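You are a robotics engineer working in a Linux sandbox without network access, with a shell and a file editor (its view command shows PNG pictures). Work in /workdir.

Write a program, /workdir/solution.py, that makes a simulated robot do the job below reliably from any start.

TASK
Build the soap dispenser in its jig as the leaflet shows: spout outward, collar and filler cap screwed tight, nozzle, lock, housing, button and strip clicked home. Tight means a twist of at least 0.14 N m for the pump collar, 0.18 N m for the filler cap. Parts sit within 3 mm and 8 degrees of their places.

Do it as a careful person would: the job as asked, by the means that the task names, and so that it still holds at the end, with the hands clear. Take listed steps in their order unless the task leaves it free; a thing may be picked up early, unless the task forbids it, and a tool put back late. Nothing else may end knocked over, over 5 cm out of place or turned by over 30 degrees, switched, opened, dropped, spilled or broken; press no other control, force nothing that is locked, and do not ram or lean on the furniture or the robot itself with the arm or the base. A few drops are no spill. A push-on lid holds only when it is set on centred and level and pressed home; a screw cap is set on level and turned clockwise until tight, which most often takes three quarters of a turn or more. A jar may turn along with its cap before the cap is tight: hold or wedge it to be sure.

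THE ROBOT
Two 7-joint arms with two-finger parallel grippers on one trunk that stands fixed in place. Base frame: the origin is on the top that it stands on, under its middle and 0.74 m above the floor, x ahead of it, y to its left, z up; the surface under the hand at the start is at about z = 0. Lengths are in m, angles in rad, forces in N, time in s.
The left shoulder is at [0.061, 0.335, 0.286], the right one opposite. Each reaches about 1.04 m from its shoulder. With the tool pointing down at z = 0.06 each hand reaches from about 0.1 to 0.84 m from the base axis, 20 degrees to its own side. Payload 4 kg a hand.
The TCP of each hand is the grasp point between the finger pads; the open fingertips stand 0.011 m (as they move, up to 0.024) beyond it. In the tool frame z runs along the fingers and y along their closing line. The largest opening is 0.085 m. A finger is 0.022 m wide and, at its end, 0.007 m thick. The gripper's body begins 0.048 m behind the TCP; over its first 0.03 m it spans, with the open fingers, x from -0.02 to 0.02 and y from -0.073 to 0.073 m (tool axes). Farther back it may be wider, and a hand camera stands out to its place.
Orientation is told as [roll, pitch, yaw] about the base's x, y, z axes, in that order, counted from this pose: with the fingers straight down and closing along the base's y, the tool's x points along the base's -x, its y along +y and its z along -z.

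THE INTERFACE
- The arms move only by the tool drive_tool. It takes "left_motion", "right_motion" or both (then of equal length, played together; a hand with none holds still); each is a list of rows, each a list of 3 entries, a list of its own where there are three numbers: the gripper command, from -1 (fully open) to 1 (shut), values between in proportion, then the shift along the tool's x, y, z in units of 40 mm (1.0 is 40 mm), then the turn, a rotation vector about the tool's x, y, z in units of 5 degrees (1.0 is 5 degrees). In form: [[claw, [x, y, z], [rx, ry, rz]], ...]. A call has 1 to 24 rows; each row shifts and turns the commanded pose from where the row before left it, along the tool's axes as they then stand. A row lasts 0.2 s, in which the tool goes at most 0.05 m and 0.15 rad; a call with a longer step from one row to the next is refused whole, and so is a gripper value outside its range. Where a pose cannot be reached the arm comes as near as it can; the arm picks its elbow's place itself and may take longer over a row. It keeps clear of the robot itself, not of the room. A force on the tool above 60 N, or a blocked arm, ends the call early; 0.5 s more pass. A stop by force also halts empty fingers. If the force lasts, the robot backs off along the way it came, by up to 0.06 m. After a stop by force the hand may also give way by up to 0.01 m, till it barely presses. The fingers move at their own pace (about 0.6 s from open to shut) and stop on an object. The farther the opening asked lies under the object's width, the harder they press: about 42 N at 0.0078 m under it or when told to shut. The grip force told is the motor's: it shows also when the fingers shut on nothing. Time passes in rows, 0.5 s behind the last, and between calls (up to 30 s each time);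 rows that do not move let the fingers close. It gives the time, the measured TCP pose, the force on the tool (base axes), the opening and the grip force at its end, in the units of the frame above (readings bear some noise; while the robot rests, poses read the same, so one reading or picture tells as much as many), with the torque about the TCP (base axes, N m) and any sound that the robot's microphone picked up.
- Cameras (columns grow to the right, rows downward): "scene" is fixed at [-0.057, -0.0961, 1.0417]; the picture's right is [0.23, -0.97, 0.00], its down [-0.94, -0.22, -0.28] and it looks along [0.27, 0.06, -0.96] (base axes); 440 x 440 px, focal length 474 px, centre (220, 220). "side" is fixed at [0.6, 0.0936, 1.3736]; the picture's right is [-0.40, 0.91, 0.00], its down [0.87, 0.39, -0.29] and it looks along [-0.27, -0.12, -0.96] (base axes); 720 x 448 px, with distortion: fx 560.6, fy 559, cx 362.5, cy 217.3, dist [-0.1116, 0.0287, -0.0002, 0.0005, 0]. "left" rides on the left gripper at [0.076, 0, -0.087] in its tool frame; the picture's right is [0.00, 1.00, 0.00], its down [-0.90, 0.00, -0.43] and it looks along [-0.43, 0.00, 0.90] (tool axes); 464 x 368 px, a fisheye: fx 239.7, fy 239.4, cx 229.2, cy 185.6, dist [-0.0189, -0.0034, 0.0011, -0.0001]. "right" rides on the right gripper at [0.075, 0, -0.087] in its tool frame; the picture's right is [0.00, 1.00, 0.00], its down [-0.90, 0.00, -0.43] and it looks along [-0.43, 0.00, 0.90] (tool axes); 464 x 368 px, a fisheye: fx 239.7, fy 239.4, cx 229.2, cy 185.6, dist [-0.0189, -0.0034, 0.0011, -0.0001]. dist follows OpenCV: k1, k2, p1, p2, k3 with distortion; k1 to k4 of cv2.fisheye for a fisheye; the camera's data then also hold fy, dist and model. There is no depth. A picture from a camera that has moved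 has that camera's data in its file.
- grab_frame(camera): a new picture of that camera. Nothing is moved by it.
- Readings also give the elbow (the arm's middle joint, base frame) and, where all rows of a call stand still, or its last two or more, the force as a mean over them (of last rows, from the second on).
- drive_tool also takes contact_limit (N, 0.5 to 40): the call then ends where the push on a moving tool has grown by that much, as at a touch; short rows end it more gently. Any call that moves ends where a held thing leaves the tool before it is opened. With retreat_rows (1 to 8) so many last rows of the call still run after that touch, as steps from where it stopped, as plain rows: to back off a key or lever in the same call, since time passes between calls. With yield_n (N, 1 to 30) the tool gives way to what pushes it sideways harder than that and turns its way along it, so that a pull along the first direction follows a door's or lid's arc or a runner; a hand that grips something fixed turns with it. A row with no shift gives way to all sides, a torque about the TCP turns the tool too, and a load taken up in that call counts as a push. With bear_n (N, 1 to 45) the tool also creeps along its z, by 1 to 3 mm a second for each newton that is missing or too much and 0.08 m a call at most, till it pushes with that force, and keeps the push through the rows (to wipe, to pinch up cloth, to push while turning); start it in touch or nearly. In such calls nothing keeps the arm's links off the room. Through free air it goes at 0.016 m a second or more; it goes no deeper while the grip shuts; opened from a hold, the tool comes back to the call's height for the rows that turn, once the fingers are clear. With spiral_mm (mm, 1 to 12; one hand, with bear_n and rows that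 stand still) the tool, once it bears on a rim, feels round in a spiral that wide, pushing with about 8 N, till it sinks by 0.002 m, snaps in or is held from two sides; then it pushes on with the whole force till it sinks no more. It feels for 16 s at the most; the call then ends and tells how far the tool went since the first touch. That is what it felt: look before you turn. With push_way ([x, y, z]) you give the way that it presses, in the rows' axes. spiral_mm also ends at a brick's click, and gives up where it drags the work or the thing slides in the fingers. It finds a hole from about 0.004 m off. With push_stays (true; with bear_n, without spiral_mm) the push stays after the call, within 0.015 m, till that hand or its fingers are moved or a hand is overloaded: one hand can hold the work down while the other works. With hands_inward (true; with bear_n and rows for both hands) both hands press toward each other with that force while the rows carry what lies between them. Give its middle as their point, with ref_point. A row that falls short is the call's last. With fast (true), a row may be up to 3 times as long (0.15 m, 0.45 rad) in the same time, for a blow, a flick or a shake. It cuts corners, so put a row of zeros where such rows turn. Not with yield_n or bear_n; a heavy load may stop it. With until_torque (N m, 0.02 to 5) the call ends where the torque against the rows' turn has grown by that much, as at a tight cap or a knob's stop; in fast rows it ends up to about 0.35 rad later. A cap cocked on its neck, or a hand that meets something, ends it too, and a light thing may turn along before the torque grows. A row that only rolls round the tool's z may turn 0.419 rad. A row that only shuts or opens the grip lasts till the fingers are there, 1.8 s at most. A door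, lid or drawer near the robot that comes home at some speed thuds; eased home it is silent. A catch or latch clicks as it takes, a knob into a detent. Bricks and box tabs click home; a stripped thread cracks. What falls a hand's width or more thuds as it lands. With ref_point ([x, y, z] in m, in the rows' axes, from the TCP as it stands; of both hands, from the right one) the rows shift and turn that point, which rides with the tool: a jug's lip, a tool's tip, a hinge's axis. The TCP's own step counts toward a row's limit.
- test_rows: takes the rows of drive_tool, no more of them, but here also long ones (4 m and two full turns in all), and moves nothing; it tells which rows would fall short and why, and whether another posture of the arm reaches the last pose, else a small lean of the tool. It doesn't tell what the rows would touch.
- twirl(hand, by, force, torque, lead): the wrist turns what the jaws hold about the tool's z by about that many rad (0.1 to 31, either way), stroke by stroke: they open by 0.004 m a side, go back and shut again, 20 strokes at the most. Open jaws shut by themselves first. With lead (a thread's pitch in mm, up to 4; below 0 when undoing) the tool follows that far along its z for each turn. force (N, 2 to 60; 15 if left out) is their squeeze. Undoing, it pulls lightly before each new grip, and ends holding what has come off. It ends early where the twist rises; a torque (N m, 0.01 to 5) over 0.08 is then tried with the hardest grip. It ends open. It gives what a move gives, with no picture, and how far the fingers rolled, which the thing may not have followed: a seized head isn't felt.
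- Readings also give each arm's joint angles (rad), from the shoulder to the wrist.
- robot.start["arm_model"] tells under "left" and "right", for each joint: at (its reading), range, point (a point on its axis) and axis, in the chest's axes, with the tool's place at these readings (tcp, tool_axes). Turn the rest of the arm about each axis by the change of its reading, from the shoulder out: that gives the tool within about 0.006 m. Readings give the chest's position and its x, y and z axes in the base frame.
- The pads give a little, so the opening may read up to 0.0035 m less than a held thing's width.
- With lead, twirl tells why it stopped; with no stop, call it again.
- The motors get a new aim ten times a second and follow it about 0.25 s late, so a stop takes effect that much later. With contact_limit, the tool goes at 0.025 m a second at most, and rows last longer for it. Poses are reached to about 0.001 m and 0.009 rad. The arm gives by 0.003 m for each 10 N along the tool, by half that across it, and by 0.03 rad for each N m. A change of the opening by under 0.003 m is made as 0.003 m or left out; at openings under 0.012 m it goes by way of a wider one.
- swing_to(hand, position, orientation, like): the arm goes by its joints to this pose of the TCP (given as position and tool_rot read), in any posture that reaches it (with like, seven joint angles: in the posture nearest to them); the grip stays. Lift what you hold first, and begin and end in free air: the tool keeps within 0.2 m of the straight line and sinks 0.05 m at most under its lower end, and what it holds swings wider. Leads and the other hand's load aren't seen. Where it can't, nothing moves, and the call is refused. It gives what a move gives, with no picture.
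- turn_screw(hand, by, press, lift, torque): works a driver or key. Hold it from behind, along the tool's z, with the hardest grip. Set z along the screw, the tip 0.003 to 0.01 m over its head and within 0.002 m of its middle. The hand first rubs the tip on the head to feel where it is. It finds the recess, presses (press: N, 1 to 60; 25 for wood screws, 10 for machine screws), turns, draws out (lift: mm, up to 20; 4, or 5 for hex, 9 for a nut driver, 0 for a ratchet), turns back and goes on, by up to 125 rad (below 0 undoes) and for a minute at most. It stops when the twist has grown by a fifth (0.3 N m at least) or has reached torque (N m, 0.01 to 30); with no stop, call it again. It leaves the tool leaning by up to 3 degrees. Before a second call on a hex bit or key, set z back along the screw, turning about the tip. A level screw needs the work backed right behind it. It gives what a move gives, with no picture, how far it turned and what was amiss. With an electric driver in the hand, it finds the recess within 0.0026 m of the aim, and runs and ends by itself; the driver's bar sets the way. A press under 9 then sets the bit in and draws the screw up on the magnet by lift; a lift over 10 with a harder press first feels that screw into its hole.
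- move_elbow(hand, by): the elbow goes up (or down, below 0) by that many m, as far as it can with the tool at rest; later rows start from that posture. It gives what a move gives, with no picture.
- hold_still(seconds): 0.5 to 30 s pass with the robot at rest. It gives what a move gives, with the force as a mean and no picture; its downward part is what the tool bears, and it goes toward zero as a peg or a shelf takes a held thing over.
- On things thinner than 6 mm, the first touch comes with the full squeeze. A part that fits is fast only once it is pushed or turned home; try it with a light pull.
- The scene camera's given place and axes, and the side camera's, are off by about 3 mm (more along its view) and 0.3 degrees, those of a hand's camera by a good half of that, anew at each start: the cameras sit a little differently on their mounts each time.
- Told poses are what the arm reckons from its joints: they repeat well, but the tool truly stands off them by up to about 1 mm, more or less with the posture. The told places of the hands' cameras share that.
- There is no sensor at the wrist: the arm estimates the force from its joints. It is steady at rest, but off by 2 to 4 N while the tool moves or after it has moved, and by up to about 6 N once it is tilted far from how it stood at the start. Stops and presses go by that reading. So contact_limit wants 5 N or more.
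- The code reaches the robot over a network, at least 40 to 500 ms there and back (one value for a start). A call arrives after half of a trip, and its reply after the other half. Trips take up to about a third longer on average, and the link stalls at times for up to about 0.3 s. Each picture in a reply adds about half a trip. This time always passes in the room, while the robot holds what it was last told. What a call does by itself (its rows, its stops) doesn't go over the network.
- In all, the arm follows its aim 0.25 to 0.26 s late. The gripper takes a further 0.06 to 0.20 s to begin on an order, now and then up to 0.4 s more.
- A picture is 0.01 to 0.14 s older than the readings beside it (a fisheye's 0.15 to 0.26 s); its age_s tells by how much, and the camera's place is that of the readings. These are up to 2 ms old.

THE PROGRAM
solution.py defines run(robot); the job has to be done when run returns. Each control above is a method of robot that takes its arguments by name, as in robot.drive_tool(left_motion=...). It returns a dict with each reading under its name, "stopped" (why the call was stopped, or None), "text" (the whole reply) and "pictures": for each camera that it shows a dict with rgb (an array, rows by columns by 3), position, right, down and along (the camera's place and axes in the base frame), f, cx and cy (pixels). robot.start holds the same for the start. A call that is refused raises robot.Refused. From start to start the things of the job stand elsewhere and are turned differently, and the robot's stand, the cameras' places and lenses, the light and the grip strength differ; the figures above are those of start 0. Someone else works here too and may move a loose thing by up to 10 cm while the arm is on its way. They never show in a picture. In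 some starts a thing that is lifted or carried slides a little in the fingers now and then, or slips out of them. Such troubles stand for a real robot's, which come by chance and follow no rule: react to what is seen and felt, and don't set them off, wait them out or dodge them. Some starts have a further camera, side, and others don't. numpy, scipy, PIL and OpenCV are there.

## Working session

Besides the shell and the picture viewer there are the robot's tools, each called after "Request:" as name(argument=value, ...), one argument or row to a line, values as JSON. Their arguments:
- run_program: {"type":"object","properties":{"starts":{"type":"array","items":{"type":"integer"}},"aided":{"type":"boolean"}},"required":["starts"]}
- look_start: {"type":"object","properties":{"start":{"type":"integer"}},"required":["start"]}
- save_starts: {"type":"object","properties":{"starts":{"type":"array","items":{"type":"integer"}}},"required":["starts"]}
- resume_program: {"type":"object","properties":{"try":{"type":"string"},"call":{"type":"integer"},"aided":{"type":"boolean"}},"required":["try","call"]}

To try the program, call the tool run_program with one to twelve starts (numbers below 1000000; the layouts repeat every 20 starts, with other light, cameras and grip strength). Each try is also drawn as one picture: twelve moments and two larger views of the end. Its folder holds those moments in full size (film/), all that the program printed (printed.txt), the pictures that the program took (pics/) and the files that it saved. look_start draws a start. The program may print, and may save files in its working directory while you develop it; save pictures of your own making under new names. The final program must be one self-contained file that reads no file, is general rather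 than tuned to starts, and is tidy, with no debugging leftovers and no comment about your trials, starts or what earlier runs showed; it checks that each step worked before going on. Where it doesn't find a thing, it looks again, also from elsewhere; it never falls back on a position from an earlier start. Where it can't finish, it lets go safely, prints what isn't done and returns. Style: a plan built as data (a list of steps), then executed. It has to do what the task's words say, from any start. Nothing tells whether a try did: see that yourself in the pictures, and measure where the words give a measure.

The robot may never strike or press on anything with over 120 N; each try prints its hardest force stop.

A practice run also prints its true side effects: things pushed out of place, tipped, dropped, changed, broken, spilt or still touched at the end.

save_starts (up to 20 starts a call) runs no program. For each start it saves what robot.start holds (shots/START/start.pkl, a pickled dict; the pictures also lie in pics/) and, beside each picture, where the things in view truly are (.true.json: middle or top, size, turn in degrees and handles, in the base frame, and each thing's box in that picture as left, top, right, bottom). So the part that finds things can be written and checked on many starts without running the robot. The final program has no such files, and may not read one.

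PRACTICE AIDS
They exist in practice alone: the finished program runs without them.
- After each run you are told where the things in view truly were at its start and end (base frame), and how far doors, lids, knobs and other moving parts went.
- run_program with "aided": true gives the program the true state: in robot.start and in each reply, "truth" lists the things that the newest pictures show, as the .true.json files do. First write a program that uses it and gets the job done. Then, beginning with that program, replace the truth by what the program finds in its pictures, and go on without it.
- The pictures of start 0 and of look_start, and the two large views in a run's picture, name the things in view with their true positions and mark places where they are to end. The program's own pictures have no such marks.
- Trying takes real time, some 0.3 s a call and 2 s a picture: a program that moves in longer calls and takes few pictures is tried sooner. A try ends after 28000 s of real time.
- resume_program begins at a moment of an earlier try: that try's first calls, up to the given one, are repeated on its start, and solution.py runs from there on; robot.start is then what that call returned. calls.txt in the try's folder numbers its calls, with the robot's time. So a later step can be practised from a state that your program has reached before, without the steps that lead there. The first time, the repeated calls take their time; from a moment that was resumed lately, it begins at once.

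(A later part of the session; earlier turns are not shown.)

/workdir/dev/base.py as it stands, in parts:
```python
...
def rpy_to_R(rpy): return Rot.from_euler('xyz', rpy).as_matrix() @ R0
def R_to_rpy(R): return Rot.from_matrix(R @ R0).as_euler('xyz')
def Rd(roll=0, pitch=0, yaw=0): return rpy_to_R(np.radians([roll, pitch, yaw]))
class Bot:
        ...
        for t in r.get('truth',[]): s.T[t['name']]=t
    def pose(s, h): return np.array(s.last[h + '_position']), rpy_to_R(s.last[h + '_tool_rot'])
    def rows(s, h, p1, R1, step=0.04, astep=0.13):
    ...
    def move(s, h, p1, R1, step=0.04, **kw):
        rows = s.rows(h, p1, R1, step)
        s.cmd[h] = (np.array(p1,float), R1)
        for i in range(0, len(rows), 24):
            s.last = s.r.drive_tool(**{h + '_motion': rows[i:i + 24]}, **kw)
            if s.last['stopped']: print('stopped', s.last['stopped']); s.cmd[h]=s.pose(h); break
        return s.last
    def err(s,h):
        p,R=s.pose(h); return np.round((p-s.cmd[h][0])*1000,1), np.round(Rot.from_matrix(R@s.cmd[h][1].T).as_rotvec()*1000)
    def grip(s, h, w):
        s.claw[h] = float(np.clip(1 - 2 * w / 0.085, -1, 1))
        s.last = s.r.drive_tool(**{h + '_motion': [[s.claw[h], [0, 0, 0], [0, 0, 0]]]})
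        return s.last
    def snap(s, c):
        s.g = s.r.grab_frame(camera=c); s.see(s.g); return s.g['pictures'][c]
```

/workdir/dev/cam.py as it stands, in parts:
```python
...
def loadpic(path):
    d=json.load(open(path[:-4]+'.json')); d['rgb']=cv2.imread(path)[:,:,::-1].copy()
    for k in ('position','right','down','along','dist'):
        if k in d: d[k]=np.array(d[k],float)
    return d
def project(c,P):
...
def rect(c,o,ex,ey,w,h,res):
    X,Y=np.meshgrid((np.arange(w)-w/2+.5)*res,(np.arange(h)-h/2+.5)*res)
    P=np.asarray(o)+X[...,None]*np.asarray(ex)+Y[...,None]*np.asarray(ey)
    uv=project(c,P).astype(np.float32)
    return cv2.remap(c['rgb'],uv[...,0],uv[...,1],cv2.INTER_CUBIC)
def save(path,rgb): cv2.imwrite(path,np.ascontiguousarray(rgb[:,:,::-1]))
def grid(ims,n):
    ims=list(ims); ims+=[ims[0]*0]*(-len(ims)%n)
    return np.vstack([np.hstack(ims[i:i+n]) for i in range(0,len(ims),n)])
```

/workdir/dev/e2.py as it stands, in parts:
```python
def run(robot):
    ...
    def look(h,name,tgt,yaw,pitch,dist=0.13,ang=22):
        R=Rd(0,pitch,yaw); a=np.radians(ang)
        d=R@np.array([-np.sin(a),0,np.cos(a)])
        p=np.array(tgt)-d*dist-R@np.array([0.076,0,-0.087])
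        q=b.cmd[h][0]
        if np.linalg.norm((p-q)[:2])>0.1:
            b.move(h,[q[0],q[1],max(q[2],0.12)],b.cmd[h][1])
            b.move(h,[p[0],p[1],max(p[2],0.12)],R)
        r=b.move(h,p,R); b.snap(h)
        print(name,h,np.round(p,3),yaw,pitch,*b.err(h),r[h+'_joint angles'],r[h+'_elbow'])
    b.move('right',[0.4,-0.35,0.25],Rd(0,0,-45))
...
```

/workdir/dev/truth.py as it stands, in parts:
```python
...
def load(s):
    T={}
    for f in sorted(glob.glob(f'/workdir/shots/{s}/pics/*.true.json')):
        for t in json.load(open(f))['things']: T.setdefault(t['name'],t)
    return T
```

View /tmp/a.png

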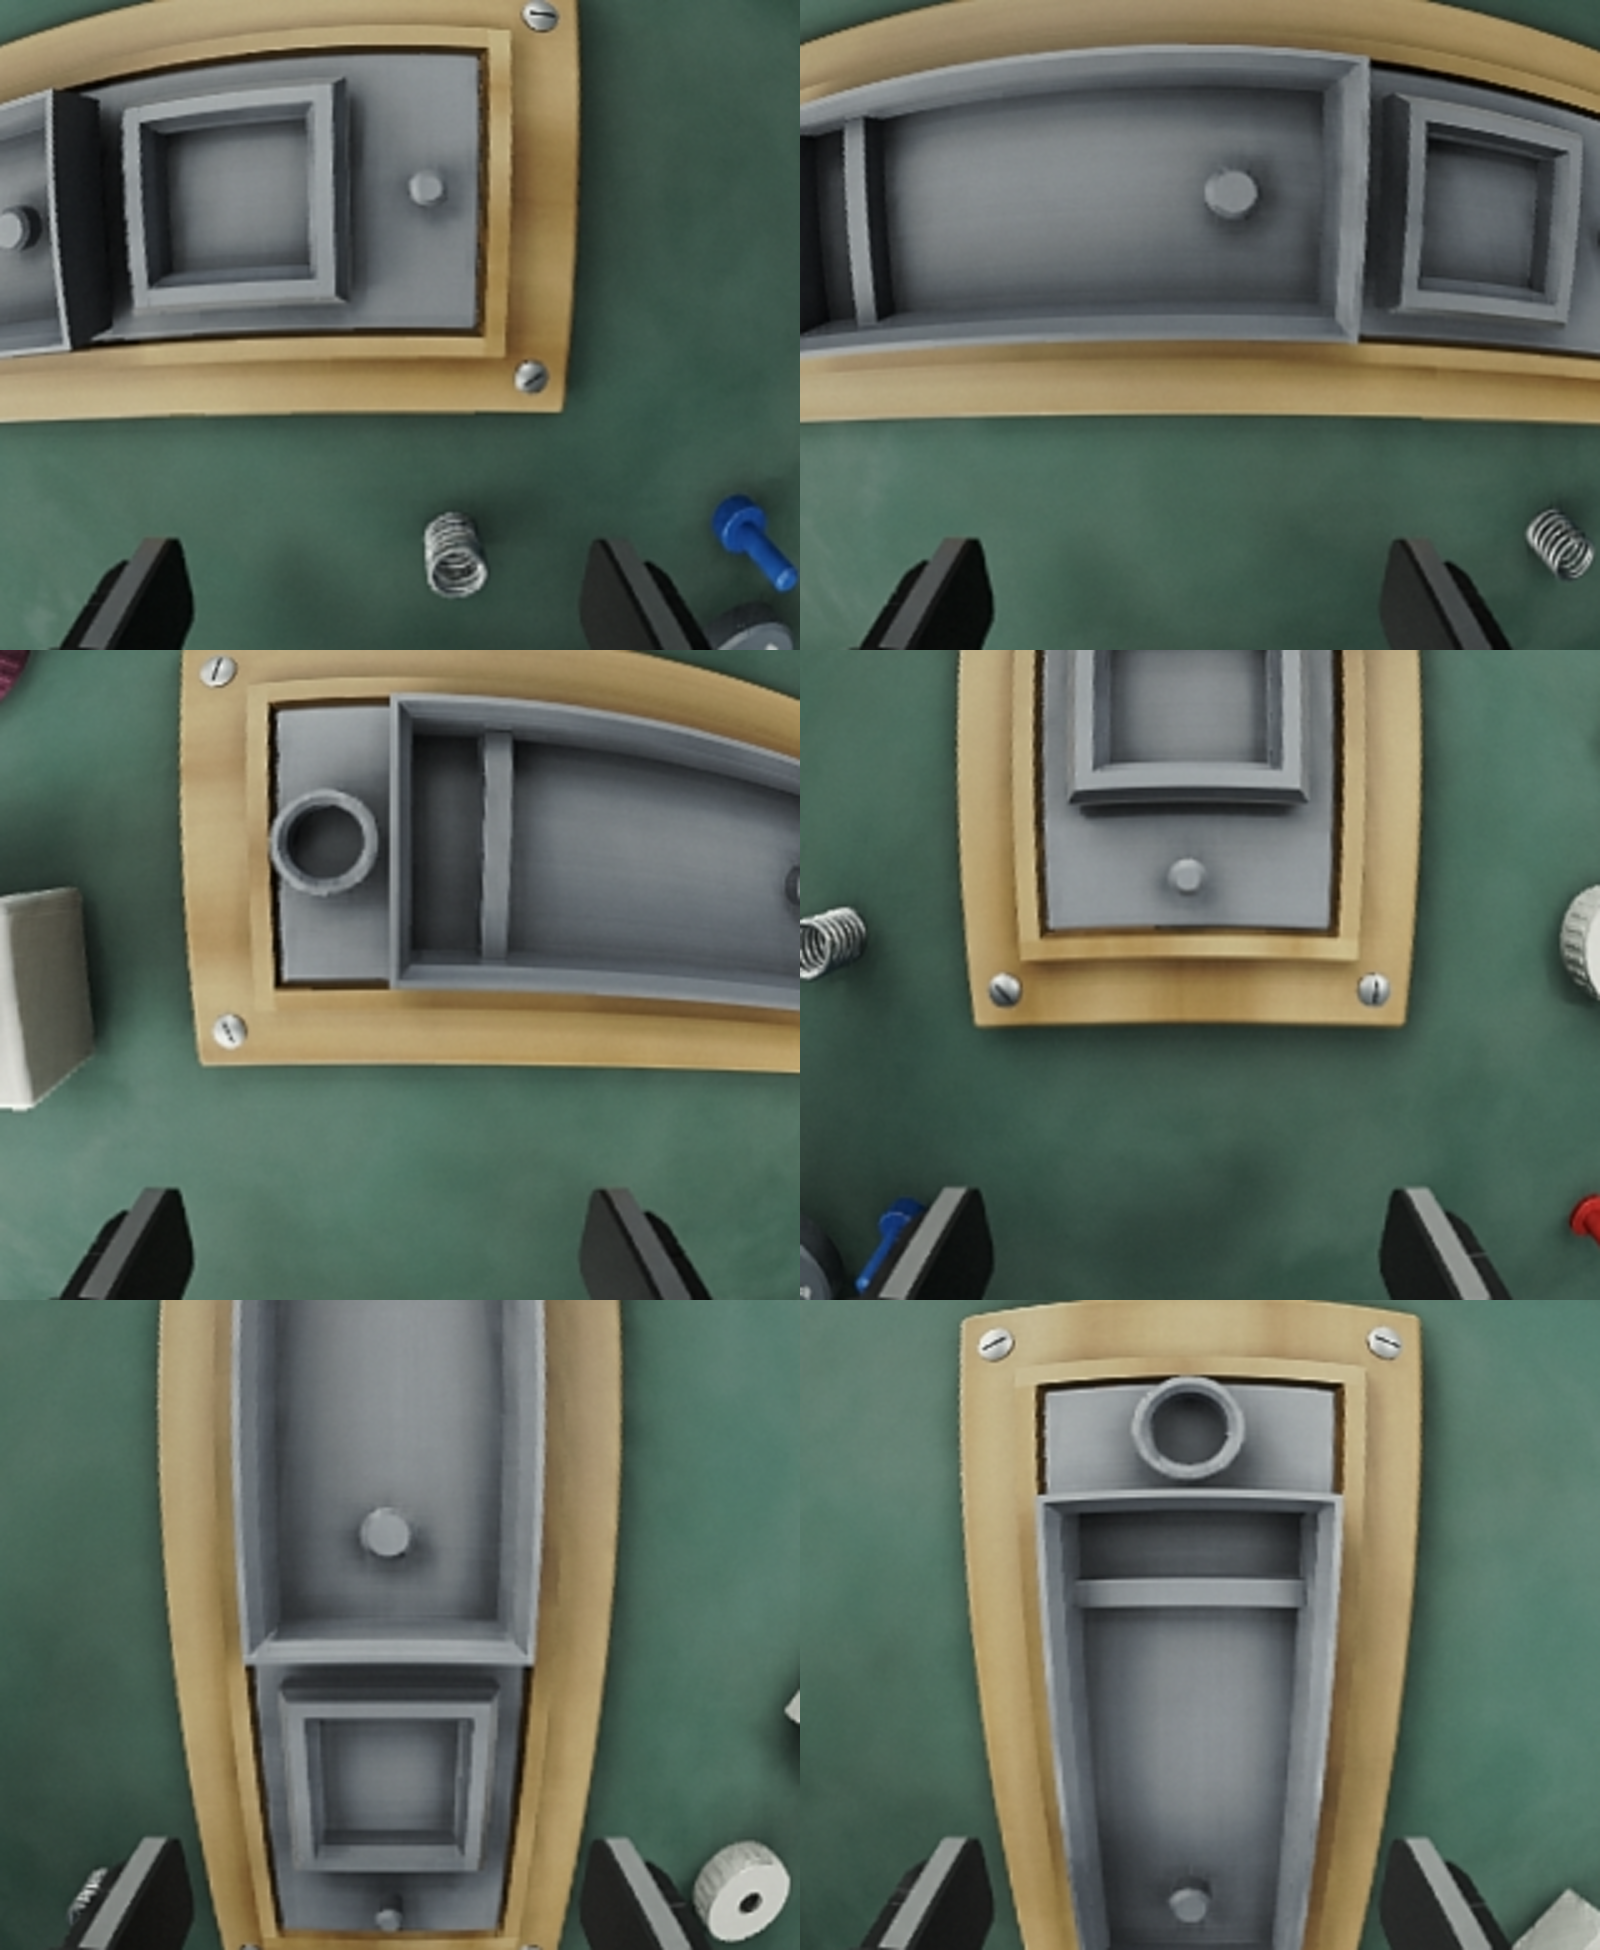

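```bash
cd /workdir; cat > dev/kin.py <<'E'
import numpy as np
from scipy.spatial.transform import Rotation as Rot
UPPER, FORE, HAND = 0.4209, 0.3145, 0.3095
SIDE = {'left': 1.0, 'right': -1.0}
def rz(a):
    c, s = np.cos(a), np.sin(a); return np.array([[c, -s, 0], [s, c, 0], [0, 0, 1.0]])
def ry(a):
    c, s = np.cos(a), np.sin(a); return np.array([[c, 0, s], [0, 1.0, 0], [-s, 0, c]])
def rx(a):
    c, s = np.cos(a), np.sin(a); return np.array([[1.0, 0, 0], [0, c, -s], [0, s, c]])
def wrap(a): return (a + np.pi) % (2 * np.pi) - np.pi
SH = np.array([0.06, 0.33, 0.2857])
def fk(h, q):
    M = np.diag([1, SIDE[h], 1.0])
    A = rz(-q[0]) @ ry(q[1]); S = SH + A[:, 1] * 0.0054
    B = A @ rz(q[2]); E = S + A[:, 2] * UPPER + A[:, 1] * 0.0064 - B[:, 1] * 0.0128
    B = B @ ry(q[3]); W = E + B[:, 2] * FORE
    R = B @ rz(q[4]) @ ry(q[5]) @ rz(q[6] + np.pi)
    return M @ (W + R[:, 2] * HAND), M @ R @ M, M @ E, M @ W
def ik(h, p, R, swivel=0.0):
    M = np.diag([1, SIDE[h], 1.0]); p = M @ p; R = M @ R @ M
    v = p - R[:, 2] * HAND - SH; d = np.linalg.norm(v); u = v / d
    c4 = (d * d - UPPER ** 2 - FORE ** 2) / (2 * UPPER * FORE)
    if abs(c4) > 1: return None
    q4 = np.arccos(c4); a = (UPPER ** 2 - FORE ** 2 + d * d) / (2 * d)
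    out = np.cross([0, 0, 1.0], u); out /= np.linalg.norm(out); up = np.cross(u, out)
    e = u * a + np.sqrt(max(UPPER ** 2 - a * a, 0)) * (up * np.cos(swivel) + out * np.sin(swivel))
    s = np.sign(e[:2] @ u[:2]) or 1.0
    q1 = -np.arctan2(s * e[1], s * e[0]); q2 = s * np.arccos(e[2] / UPPER)
    A = rz(-q1) @ ry(q2); f = A.T @ (v - e); q3 = np.arctan2(f[1], f[0])
    C = (A @ rz(q3) @ ry(q4)).T @ R
    s = 1.0 if C[0, 2] > -abs(C[1, 2]) else -1.0
    q5 = np.arctan2(s * C[1, 2], s * C[0, 2]); q6 = s * np.arccos(np.clip(C[2, 2], -1, 1))
    D = (rz(q5) @ ry(q6)).T @ C
    return np.array([q1, q2, q3, q4, q5, q6, wrap(np.arctan2(D[1, 0], D[0, 0]) - np.pi)])
E
python3 - <<'E'
import sys,pickle; sys.path.insert(0,'dev')
from kin import *; from base import *
for s in range(0,20,4):
    d=pickle.load(open(f'shots/{s}/start.pkl','rb'))
    for h in SIDE:
        p,R,E,W=fk(h,d[h+'_joint angles']); Rm=rpy_to_R(d[h+'_tool_rot'])
        q=ik(h,np.array(d[h+'_position']),Rm,0.3); p2,R2,_,_=fk(h,q)
        print(h,np.round(p-d[h+'_position'],4),np.round(Rot.from_matrix(R@Rm.T).as_rotvec(),3),np.round(E-d[h+'_elbow'],4),d[h+'_joint angles'],np.round(p2-p,3),np.round(Rot.from_matrix(R2@Rm.T).magnitude(),3))
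# table edge on the left, from side pictures
from cam import *; from truth import load
ims=[]
for s in (0,1,4,5,12,8):
    c=loadpic(f'shots/{s}/pics/000_side.png'); im=rect(c,[0.35,0.1,0],[0,-1,0],[-1,0,0],750,600,0.002)
    for y in np.arange(-0.6,0.81,0.1): cv2.putText(im,f'{y:.1f}',(int(375-(y-0.1)/0.002)-12,20),0,0.4,(255,255,0)); cv2.line(im,(int(375-(y-0.1)/0.002),25),(int(375-(y-0.1)/0.002),600),(255,255,0),1) if y>0.45 else 0
    for x in np.arange(-0.2,0.91,0.1): cv2.putText(im,f'{x:.1f}-',(0,int(300-(x-0.35)/0.002)+4),0,0.4,(255,255,0))
    ims.append(im)
save('/tmp/a.png',grid(ims,2))
E
```

```text
left [ 0.0007 -0.0005 -0.0001] [-0.002 -0.    -0.001] [-0.004  -0.0045  0.0009] [0.141, 0.407, -0.559, 1.487, 0.218, 1.309, 2.423] [-0.008  0.003  0.003] 0.0
right [0.0003 0.0001 0.0001] [ 0.001 -0.001  0.   ] [-0.0037  0.0036  0.0039] [-0.654, 0.635, -1.401, 1.532, 0.627, 1.499, 2.388] [-0.009  0.001  0.003] 0.0
left [0.0002 0.0004 0.0002] [ 0.    -0.001 -0.001] [ 0.0033 -0.0058 -0.0015] [0.073, 0.351, 0.607, 1.518, -0.202, 1.337, -2.588] [-0.007 -0.005  0.003] 0.0
right [0.0006 0.0001 0.0001] [ 0.001 -0.001  0.   ] [-0.0051  0.0048 -0.0003] [0.761, 0.309, -0.01, 1.388, 0.003, 1.443, 2.37] [-0.007 -0.004  0.003] 0.0
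left [ 0.0005 -0.0007  0.0002] [-0.001 -0.002 -0.001] [-0.0041 -0.0052  0.0015] [0.449, 0.667, -0.269, 0.826, 0.166, 1.663, 2.498] [-0.004  0.002  0.003] 0.0
right [-0.     -0.0009  0.    ] [-0.001  0.    -0.001] [ 0.0027  0.005  -0.0022] [0.737, 0.405, 1.29, 1.581, -0.391, 1.45, -2.564] [-0.009  0.005  0.003] 0.0
left [ 0.0002  0.0006 -0.0003] [0.    0.001 0.   ] [-0.0033 -0.0039  0.0038] [-0.988, 0.585, -1.607, 1.599, 0.585, 1.567, 2.513] [-0.012 -0.005  0.003] 0.0
right [ 0.0001 -0.0008 -0.0003] [ 0.     0.001 -0.001] [-0.0045  0.0043  0.0004] [0.342, 0.428, -0.361, 1.388, 0.15, 1.353, 2.435] [-0.006 -0.002  0.003] 0.0
left [ 0.0001  0.0002 -0.0002] [-0.001 -0.     0.001] [-0.0035 -0.0056  0.0012] [-0.154, 0.264, -0.668, 1.653, 0.169, 1.283, 2.595] [-0.011  0.     0.003] 0.0
right [ 0.      0.0003 -0.0002] [0.001 0.    0.   ] [-0.0019  0.0059  0.0028] [-0.534, 0.459, -0.967, 1.662, 0.396, 1.232, 2.623] [-0.008  0.001  0.003] 0.0
```

View /tmp/a.png

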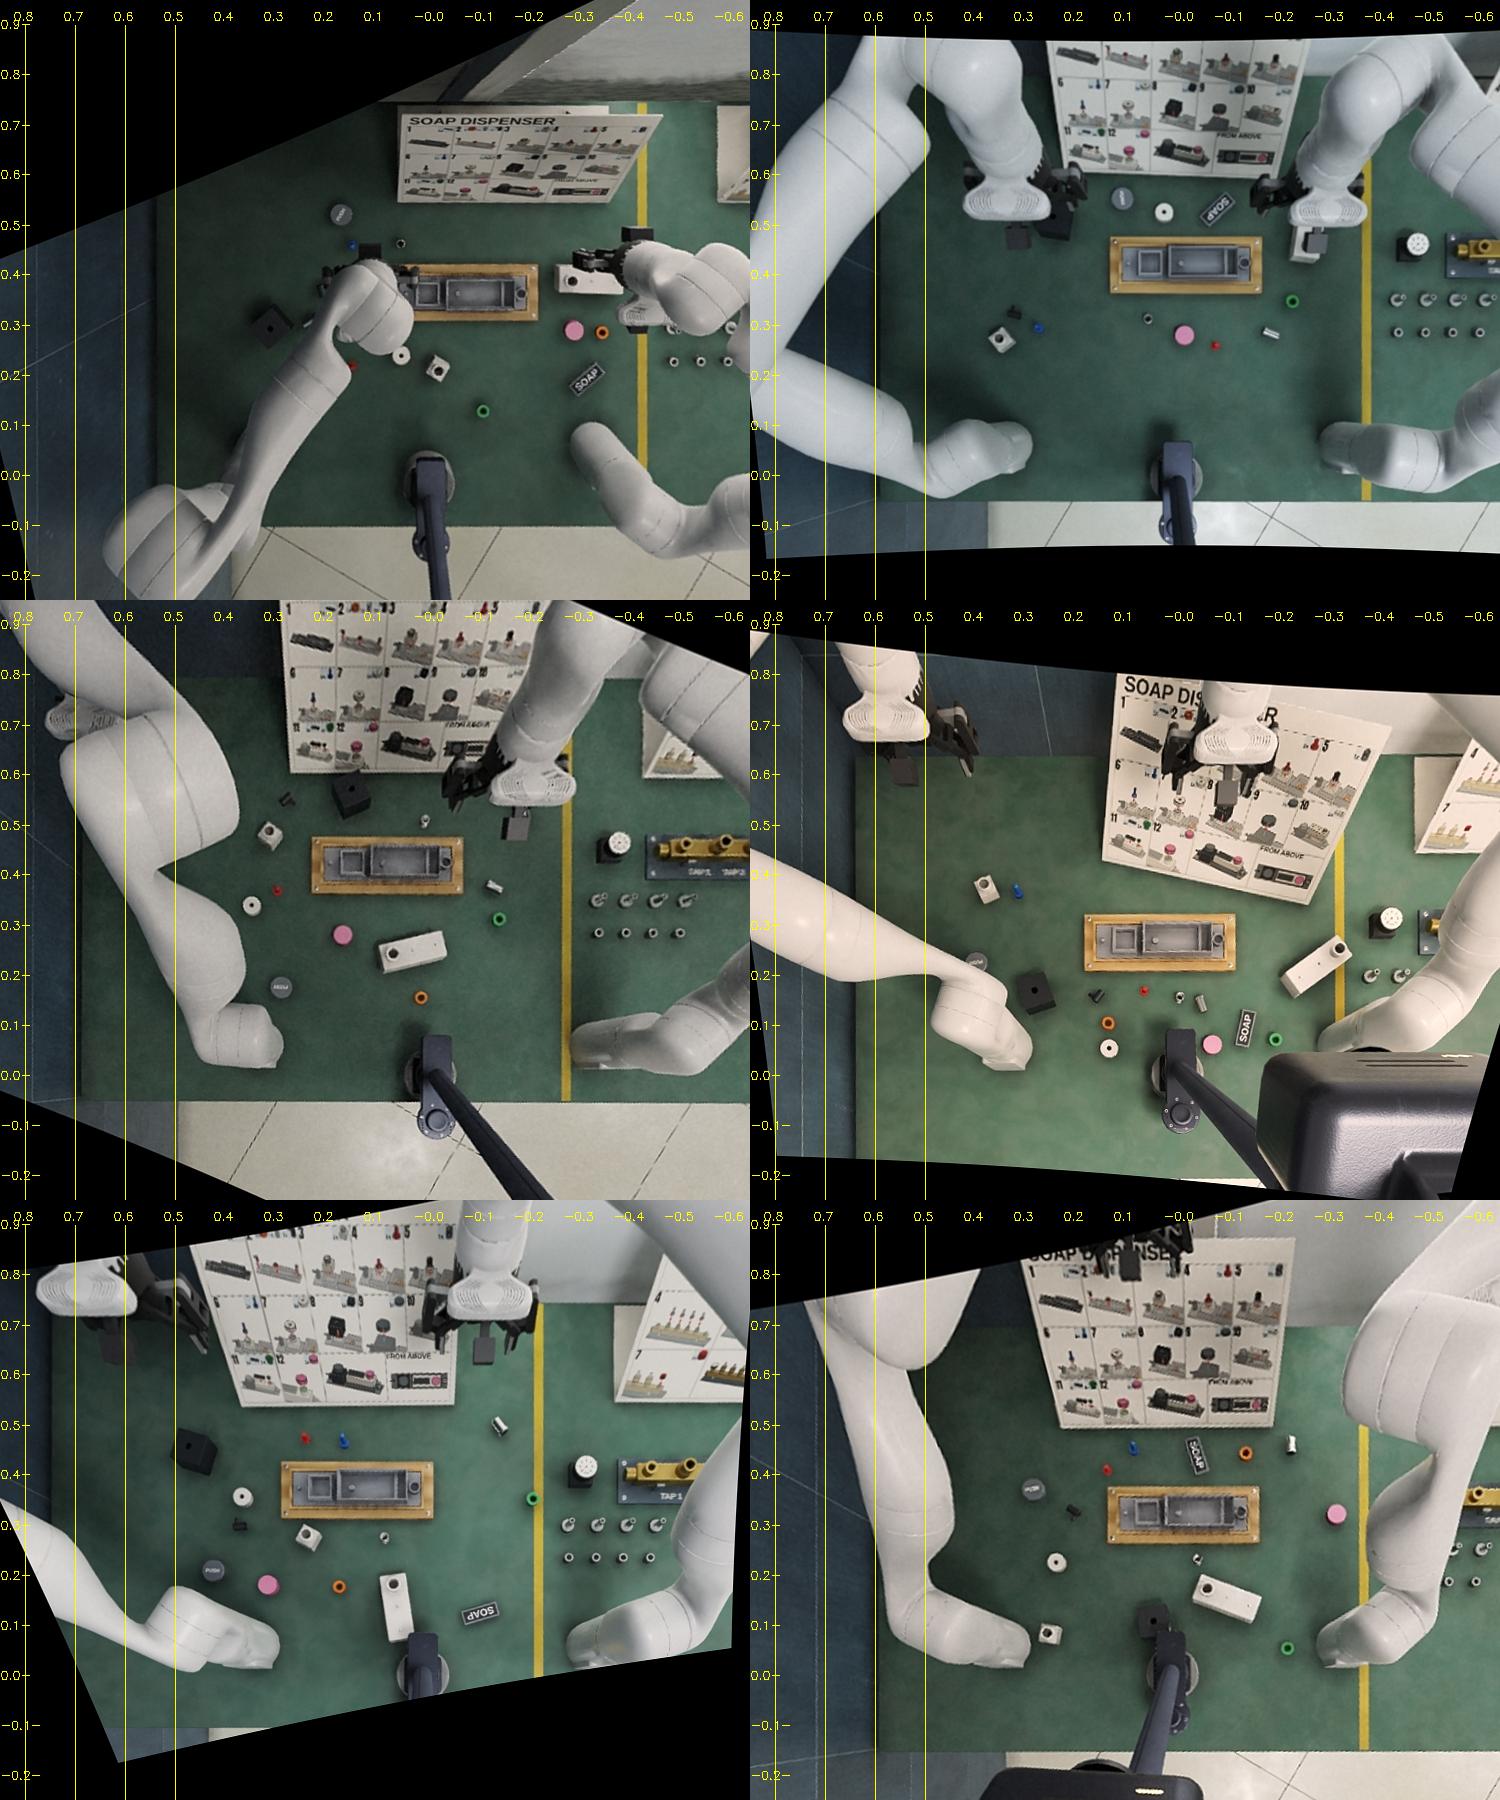

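```bash
cd /workdir
cat >> dev/base.py <<'E'
    def swing(s,h,p,R,sw=0.0):
        q=ik(h,np.array(p,float),R,sw); t=s.last['t']
        s.last=s.r.swing_to(hand=h,position=list(map(float,p)),orientation=list(map(float,R_to_rpy(R))),like=list(map(float,q)))
        s.cmd[h]=(np.array(p,float),R)
        print('swing',h,np.round(q,2),np.round(s.last[h+'_joint angles'],2),*s.err(h),round(s.last['t']-t,1),s.last['stopped'])
        return s.last
def frame(z,x):
    z=np.array(z,float);z/=np.linalg.norm(z);x=np.array(x,float);x-=z*(x@z);x/=np.linalg.norm(x);return np.stack([x,np.cross(z,x),z],1)
E
cat > dev/e3.py <<'E'
def run(robot):
    b = Bot(robot)
    b.swing('left',[0.33,0.1,0.2],Rd(0,0,0)); print(b.last['text'])
    R=frame([0,1,-0.0],[0,0,-1])
    b.swing('right',[0.33,-0.22,0.30],frame([0,1,-0.4],[0,0,-1]))
    b.move('right',[0.33,-0.01,0.31],frame([0,1,-0.0],[0,0,-1]))
    b.snap('right')
    b.move('left',[0.33,0.1,0.2],Rd(0,0,90)); print(b.last['left_joint angles'])
    b.snap('right')
    for w in (0.05,0.02,0):
        b.grip('left',w); print(w,b.last['left_width'],b.last['left_gripper_force'],b.last['t']); b.snap('right'); b.snap('left')
    b.grip('left',0.085)
    b.swing('left',[0.4,0.3,0.25],Rd(0,0,90))
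    b.swing('right',[0.3,-0.1,0.25],Rd(0,0,-90))
    b.swing('right',[0.17,-0.0,0.2],frame([-1,0,-1],[0,0,-1]))
    b.snap('right')
    b.swing('right',[0.3,-0.1,0.25],Rd(0,0,-90))
    for args in (([0.1,0,0.03],Rd(0,0,-90)),([0.06,-0.07,0.03],Rd(0,0,-90)),([0.12,0,0.03],Rd(0,0,-90)),([0.1,0.0,0.03],Rd(0,0,-180)),([0.1,0.0,0.03],Rd(0,0,-0)),([0.15,-0.3,0.03],Rd(0,0,-90))):
        r=robot.test_rows(right_motion=b.rows('right',*args,step=0.05,astep=0.15)); print(args[0],r)
    print(b.last['text'])
E
cat dev/kin.py dev/base.py dev/e3.py > solution.py
```

```text
(no output)
```

Request:
run_program(
  starts=[1],
  aided=true,
)

```text
start 1: the program ran to its end; ended at 44 s after 27 calls; force stops 0; side effects: none; picture: runs/005_start1/film.png
truly, at the start (base frame, m): pump body middle [0.266, 0.341, 0.02], turned -52.0 degrees; check valve middle [0.257, -0.079, 0.011], turned 90.0 degrees; pump spring middle [0.308, 0.055, 0.011], turned -13.0 degrees; blue piston middle [0.29, 0.27, 0.02], turned 24.0 degrees; tank seal middle [0.515, -0.363, 0.005], turned -66.0 degrees; soap tank middle [0.485, -0.258, 0.028], turned 171.0 degrees; filler sieve middle [0.342, -0.227, 0.011], turned -23.0 degrees; pump collar middle [0.519, 0.023, 0.007], turned -77.0 degrees; soap nozzle middle [0.323, 0.318, 0.006], turned 168.0 degrees; lock barrel middle [0.279, -0.187, 0.009], turned -111.0 degrees; pump housing middle [0.498, 0.236, 0.024], turned -99.0 degrees; push button middle [0.546, 0.106, 0.008], turned -172.0 degrees; filler cap middle [0.276, -0.017, 0.009], turned 2.0 degrees; front strip middle [0.526, -0.082, 0.006], turned 133.0 degrees; back plate middle [0.416, -0.02, 0.024], turned -90.0 degrees; leaflet middle [0.691, 0.007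, 0.133], turned -92.0 degrees
truly, at the end (base frame, m): pump body middle [0.266, 0.341, 0.02], turned -52.0 degrees; check valve middle [0.257, -0.079, 0.011], turned 90.0 degrees; pump spring middle [0.308, 0.055, 0.011], turned -13.0 degrees; blue piston middle [0.29, 0.27, 0.02], turned 24.0 degrees; tank seal middle [0.515, -0.363, 0.005], turned -66.0 degrees; soap tank middle [0.485, -0.258, 0.028], turned 171.0 degrees; filler sieve middle [0.342, -0.227, 0.011], turned -23.0 degrees; pump collar middle [0.519, 0.023, 0.007], turned -77.0 degrees; soap nozzle middle [0.323, 0.318, 0.006], turned 168.0 degrees; lock barrel middle [0.279, -0.187, 0.009], turned -111.0 degrees; pump housing middle [0.498, 0.236, 0.024], turned -99.0 degrees; push button middle [0.546, 0.106, 0.008], turned -172.0 degrees; filler cap middle [0.276, -0.017, 0.009], turned 2.0 degrees; front strip middle [0.526, -0.082, 0.006], turned 133.0 degrees; back plate middle [0.416, -0.02, 0.024], turned -90.0 degrees; hose tail middle [0.346, -0.435, 0.02], turned -90.0 degrees
.017, 0.017, 0.039], 'yaw': 24.0, 'tilt': 0, 'foot_top_z': [0.0, 0.039]}, {'name': 'tank seal', 'centre': [0.515, -0.363, 0.005], 'size': [0.024, 0.023, 0.01], 'yaw': -66.0, 'tilt': 0, 'foot_top_z': [0.0, 0.01]}, {'name': 'soap tank', 'centre': [0.485, -0.258, 0.028], 'size': [0.125, 0.05, 0.056], 'yaw': 171.0, 'tilt': 0, 'foot_top_z': [0.0, 0.056]}, {'name': 'filler sieve', 'centre': [0.342, -0.227, 0.011], 'size': [0.025, 0.024, 0.021], 'yaw': -23.0, 'tilt': 0, 'foot_top_z': [0.0, 0.021]}, {'name': 'pump collar', 'centre': [0.519, 0.023, 0.007], 'size': [0.034, 0.032, 0.014], 'yaw': -77.0, 'tilt': 0, 'foot_top_z': [0.0, 0.014]}, {'name': 'soap nozzle', 'centre': [0.323, 0.318, 0.006], 'size': [0.026, 0.015,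 0.025], 'yaw': 168.0, 'tilt': 90, 'foot_top_z': [-0.004, 0.017]}, {'name': 'lock barrel', 'centre': [0.279, -0.187, 0.009], 'size': [0.02, 0.02, 0.032], 'yaw': -111.0, 'tilt': 86, 'foot_top_z': [-0.002, 0.02]}, {'name': 'pump housing', 'centre': [0.498, 0.236, 0.024], 'size': [0.058, 0.058, 0.048], 'yaw': -99.0, 'tilt': 0, 'foot_top_z': [0.0, 0.049]}, {'name': 'push button', 'centre': [0.546, 0.106, 0.008], 'size': [0.044, 0.044, 0.015], 'yaw': -172.0, 'tilt': 0, 'foot_top_z': [0.0, 0.015]}, {'name': 'filler cap', 'centre': [0.276, -0.017, 0.009], 'size': [0.036, 0.036, 0.018], 'yaw': 2.0, 'tilt': 0, 'foot_top_z': [0.0, 0.018]}, {'name': 'front strip', 'centre': [0.526, -0.082, 0.006], 'size': [0.072, 0.028, 0.011], 'yaw': 133.0, 'tilt': 0, 'foot_top_z': [0.0, 0.011]}, {'name': 'back plate', 'centre': [0.416, -0.02, 0.024], 'size': [0.25, 0.066, 0.027], 'yaw': -90.0, 'tilt': 0, 'foot_top_z': [0.01, 0.037]}, {'name': 'hose tail', 'centre': [0.346, -0.435, 0.02], 'size': [0.024, 0.024, 0.04], 'yaw': -90.0, 'tilt': 0, 'foot_top_z': [0.0, 0.04]}], 'pictures': {}}
t: 42.8
left_position: [0.4, 0.3, 0.25]
left_tool_rot: [0.0, 0.004, 1.567]
left_wrist_force: [1.7, 0.2, -1.0]
left_ft_torque: [-0.01, 0.2, 0.01]
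left_width: 0.0851
left_gripper_force: 0.1
left_joint angles: [0.115, 0.145, 0.04, 1.897, -0.01, 1.1, 1.503]
left_elbow: [0.121, 0.328, 0.7018]
right_position: [0.3001, -0.0999, 0.2499]
right_tool_rot: [-0.004, 0.0, -1.569]
right_wrist_force: [-2.4, -0.1, -0.4]
right_ft_torque: [0.04, -0.49, 0.01]
right_width: 0.0851
right_gripper_force: 0.0
right_joint angles: [0.679, 0.131, -0.089, 1.915, 0.009, 1.098, 0.801]
right_elbow: [0.1059, -0.3001, 0.703]
chest position: [-0.0001, -0.0002, 0.2858]
chest axes: [[1.0, 0.0, 0.0], [0.0, 1.0, 0.0], [0.0, 0.0, 1.0]]
```

```bash
cd /workdir; grep -v "^left_\|^right_\|^chest" runs/005_start1/printed.txt | sed "s/'truth.*//" | cut -c1-600;  python3 - <<'E'
import sys,glob; sys.path.insert(0,'dev')
from cam import *
fs=sorted(f for f in glob.glob('runs/005_start1/pics/*.png') if not '/000' in f)
print([f[-13:] for f in fs])
ims=[]
for i in (0,1,2,4,6):
    im=rect(loadpic(fs[i]),[0.33,0.1,0.28],[1,0,0],[0,0,-1],600,600,0.0004)
    im=(255*(im/255.)**0.6).astype(np.uint8)
    for k in range(-10,11,2):
        cv2.line(im,(300+k*25,0),(300+k*25,600),(255,255,0) if k==0 else (90,90,0),1)
    for k in range(-2,20,2):
        cv2.line(im,(0,500-k*25),(600,500-k*25),(255,255,0) if k==0 else (90,90,0),1)
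    ims.append(im)
ims.append(cv2.resize(loadpic(fs[-1])['rgb'],(600,600)))
save('/tmp/a.png',grid(ims,3))
E
```

```text
swing left [ 0.71  0.24 -0.    1.96  0.    0.94  2.44] [ 0.65  0.24 -0.06  1.96  0.02  0.94  2.43] [-0.4 -0.1 -0.5] [ 0.  2. -4.] 3.7 None
t: 3.7
swing right [-0.58  0.37  0.    2.2  -0.89  1.54 -0.47] [-0.56  0.37  0.03  2.2  -0.89  1.55 -0.47] [-0.4 -0.1  0.1] [-0. -1.  3.] 9.2 None
[0.881, 0.239, 0.218, 1.965, -0.063, 0.944, 0.937]
0.05 0.0504 0.0 19.6
0.02 0.0204 0.1 21.2
0 0.0 24.3 22.8
swing left [ 0.09  0.15 -0.    1.9   0.    1.1   1.48] [ 0.11  0.14  0.04  1.9  -0.01  1.1   1.5 ] [0.1 0.4 0.2] [-5.  0. -2.] 2.9 None
swing right [ 0.76  0.13 -0.    1.92  0.    1.1   0.81] [ 0.72  0.13 -0.06  1.92  0.01  1.1   0.79] [-0.1  0.1 -0.1] [-5. -2.  2.] 5.4 None
swing right [ 0.79  0.6   0.    1.73 -0.53  1.45 -0.55] [ 0.79  0.6   0.    1.72 -0.53  1.45 -0.54] [ 0.1  0.5 -0.2] [ 1. -0.  4.] 4.8 None
swing right [ 0.76  0.13 -0.    1.92  0.    1.1   0.81] [ 0.68  0.13 -0.09  1.92  0.01  1.1   0.8 ] [ 0.1  0.1 -0.1] [-0.  4.  2.] 4.9 None
[0.1, 0, 0.03] {'stopped': None, 'text': "right hand would fall short: row 7 (row 7: the arm would meet the robot's body; short by 0.017 m and 0.0 rad; no clear posture reaches the last pose from here)", 'right hand would fall short': "row 7 (row 7: the arm would meet the robot's body; short by 0.017 m and 0.0 rad; no clear posture reaches the last pose from here)", 
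[0.06, -0.07, 0.03] {'stopped': None, 'text': 'every row is in reach', 'every row is in reach': '', 
[0.12, 0, 0.03] {'stopped': None, 'text': 'every row is in reach', 'every row is in reach': '', 
[0.1, 0.0, 0.03] {'stopped': None, 'text': 'every row is in reach', 'every row is in reach': '', 
[0.1, 0.0, 0.03] {'stopped': None, 'text': "right hand would fall short: row 11 (row 11: the arm would meet the robot's body; short by 0.009 m and 0.052 rad; no clear posture reaches the last pose from here; it does with the tool turned by [-0.192, 0.192, 0.0] rad about the base axes)", 'right hand would fall short': "row 11 (row 11: the arm would meet the robot's body; short by 0.009 m and 0.052 rad; no clear posture reaches the last pose from here; it does with the tool turned by [-0.192, 0.192, 0.0] rad about the base axes)", 
[0.15, -0.3, 0.03] {'stopped': None, 'text': 'right hand would fall short: row 5, 6, 7 (row 5: joint 4 at its end (1 is at the shoulder); short by 0.046 m and 0.0 rad; no clear posture reaches the last pose from here)', 'right hand would fall short': 'row 5, 6, 7 (row 5: joint 4 at its end (1 is at the shoulder); short by 0.046 m and 0.0 rad; no clear posture reaches the last pose from here)', 
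t: 42.8
['005_right.png', '008_right.png', '010_right.png', '/011_left.png', '013_right.png', '/014_left.png', '016_right.png', '/017_left.png', '024_right.png']
```

View /tmp/a.png

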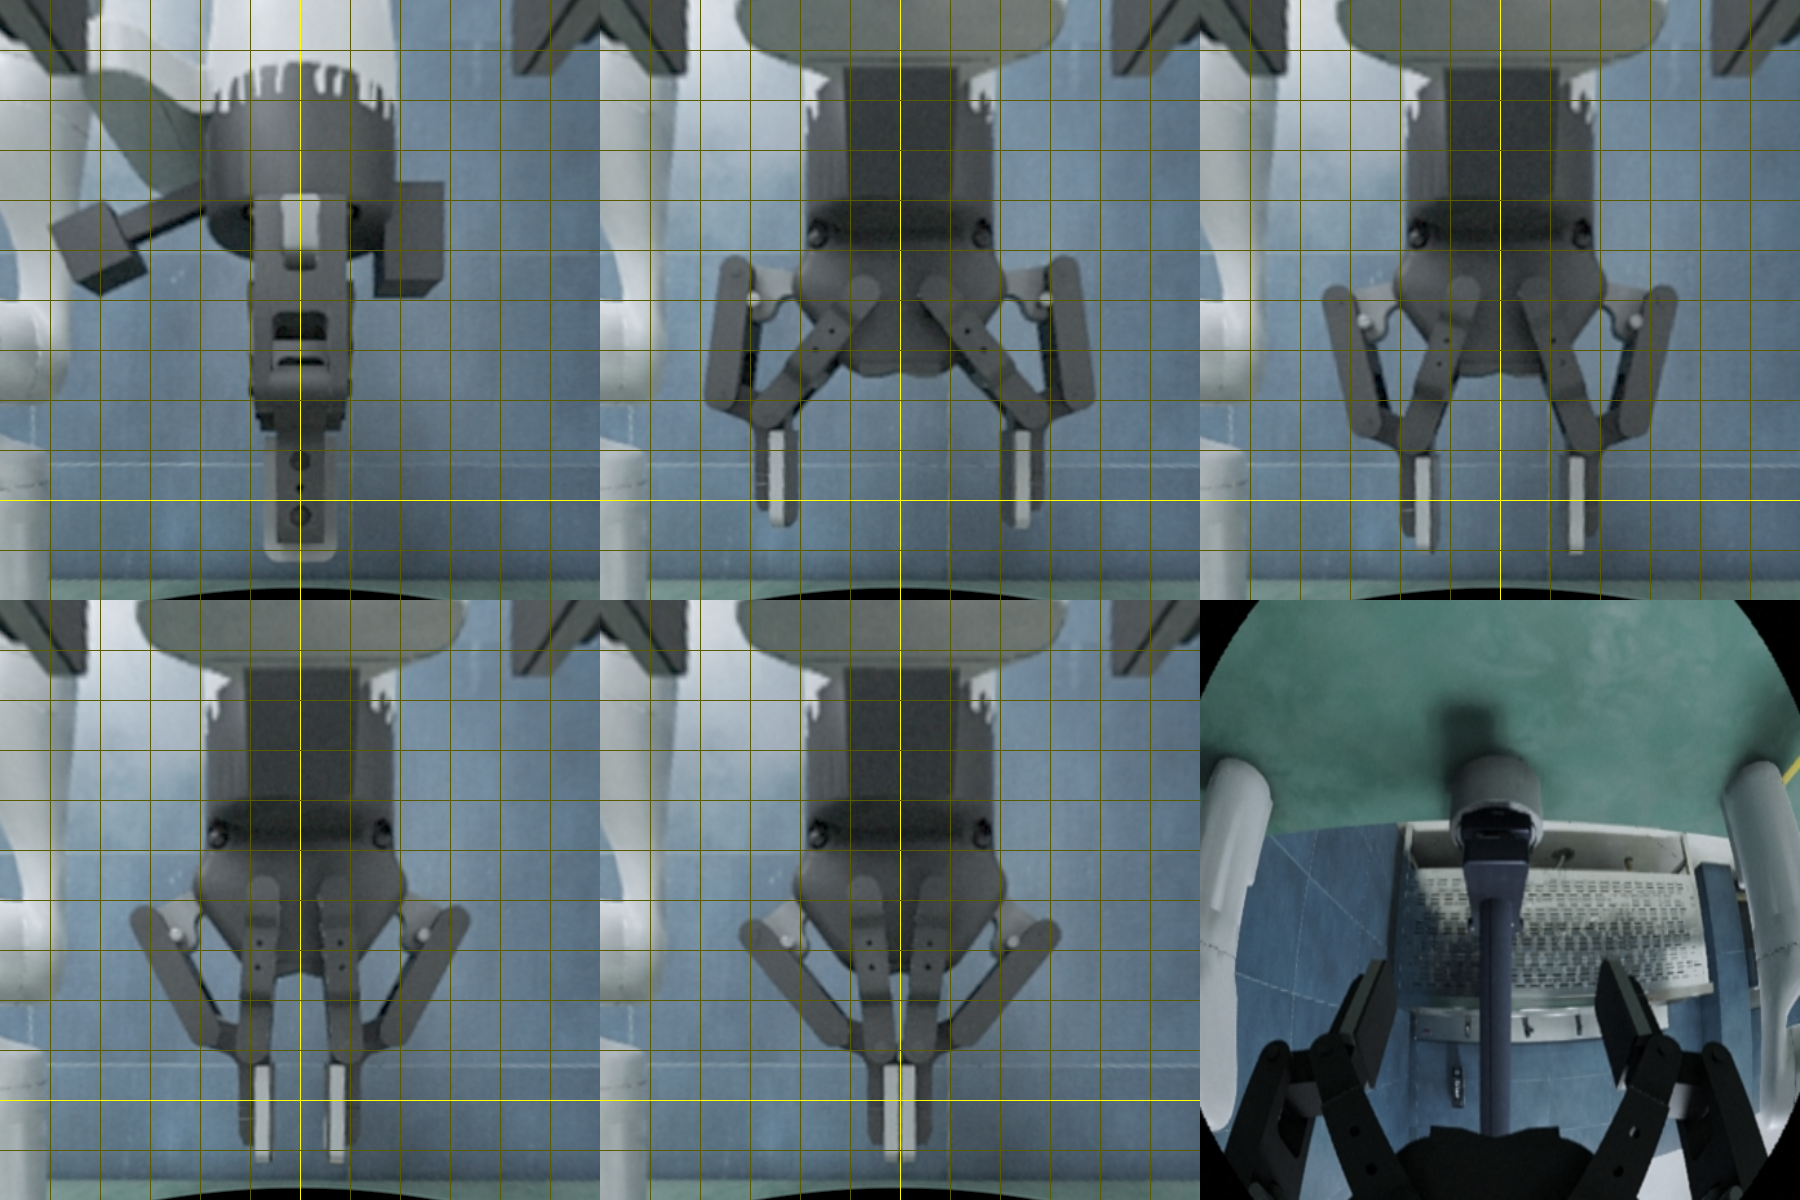

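```bash
cd /workdir
python3 - <<'E'
import sys,glob; sys.path.insert(0,'dev')
from cam import *
from scipy.optimize import least_squares
from scipy.spatial.transform import Rotation as Rot
fs=sorted(f for f in glob.glob('runs/004_start0/pics/*.png') if not '/000' in f)[:10]
cs=[loadpic(f) for f in fs]
C=np.array([0.366,-0.07,0])
obs=[]
for i,c in enumerate(cs):
    for k,(sx,sy) in enumerate(((1,1),(1,-1),(-1,1),(-1,-1))):
        P=C+[sx*0.044,sy*0.136,0.011]
        uv=project(c,P)
        if not(15<uv[0]<450 and 10<uv[1]<205): continue
        im=rect(c,P,[1,0,0],[0,1,0],80,80,0.00025).astype(float)
        sat=(im[...,0]-im[...,2])/(im.sum(2)+1)
        m=((sat<0.07)&(im[...,1]-im[...,0]<12)).astype(np.uint8)
        n,l,st,ce=cv2.connectedComponentsWithStats(m)
        j=[j for j in range(1,n) if 400<st[j,4]<1200 and np.hypot(*(ce[j]-39.5))<22]
        if j:
            Q=P+[*((ce[j[0]]-39.5)*0.00025),0]; obs.append((i,k,project(c,Q))); print(i,k,np.round((Q-C)*1000,1),st[j[0],4])
def adj(c,x):
    A=np.stack([c['right'],c['down'],c['along']],1); d=dict(c); d['position']=c['position']+A@x[:3]
    A=A@Rot.from_rotvec(x[3:6]).as_matrix(); d['right'],d['down'],d['along']=A.T; return d
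S=np.array([(1,1),(1,-1),(-1,1),(-1,-1)])
def res(x):
    return np.concatenate([project(adj(cs[i],x),[x[6]+S[k,0]*x[9]-x[11]*S[k,1]*x[10],x[7]+S[k,1]*x[10]+x[11]*S[k,0]*x[9],x[8]])-uv for i,k,uv in obs]+[x[:3]/0.002*.3,x[3:6]/0.003*.3])
r=least_squares(res,[0]*6+[.366,-.07,.011,.044,.136,0],x_scale=1e-3); print(np.round(r.x*1000,2),np.round(r.fun,2))
np.save('/tmp/he.npy',r.x)
E
```

```text
0 0 [ 42.3 138.4  11. ] 764
1 0 [ 42.6 137.3  11. ] 735
1 2 [-48.7 137.5  11. ] 763
2 0 [ 43.2 136.1  11. ] 677
2 2 [-48.2 136.4  11. ] 696
3 0 [ 42.4 135.1  11. ] 559
5 0 [ 46.9 137.4  11. ] 794
5 2 [-44.5 137.7  11. ] 858
6 0 [ 47.9 135.6  11. ] 725
6 2 [-43.6 135.9  11. ] 820
[ 2.05000e+00  2.63000e+00  1.17000e+00 -1.55000e+00  4.90000e-01
 -4.66000e+00  3.77040e+02 -7.31331e+03  7.40000e+00  4.68100e+01
  7.38461e+03  1.54000e+00] [ 0.11  0.17  0.04 -0.01  0.26 -0.01 -0.08 -0.43 -0.1  -0.47 -0.44  0.76
 -0.41 -0.32 -0.65 -0.47  0.9   0.38  0.33  0.49  0.31  0.39  0.18 -0.15
  0.05 -0.47]
```

```bash
cd /workdir; cat >> dev/cam.py <<'E'
def ruled(im,res,step=0.01,col=(255,255,0)):
    im=im.copy(); h,w=im.shape[:2]
    for k in range(-40,41):
        x=int(round(w/2-.5+k*step/res)); y=int(round(h/2-.5+k*step/res))
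        if 0<=x<w: cv2.line(im,(x,0),(x,10),col,1); cv2.putText(im,str(int(round(k*step*1000))),(x-10,22),0,0.35,col)
        if 0<=y<h: cv2.line(im,(0,y),(10,y),col,1); cv2.putText(im,str(int(round(k*step*1000))),(12,y+4),0,0.35,col)
        for j in range(-40,41):
            y=int(round(h/2-.5+j*step/res))
            if 0<=x<w and 0<=y<h: im[y,x]=col
    return im
E
python3 - <<'E'
import sys,glob; sys.path.insert(0,'dev')
from cam import *
fs=sorted(f for f in glob.glob('runs/004_start0/pics/*.png') if not '/000' in f)[:10]
cs=[loadpic(f) for f in fs]
save('/tmp/a.png',grid([ruled(rect(cs[i],[0.366,-0.07,0.01],[0,1,0],[1,0,0],1600,560,0.0002),0.0002) for i in (0,4,9)],1))
E
```

```text
(no output)
```

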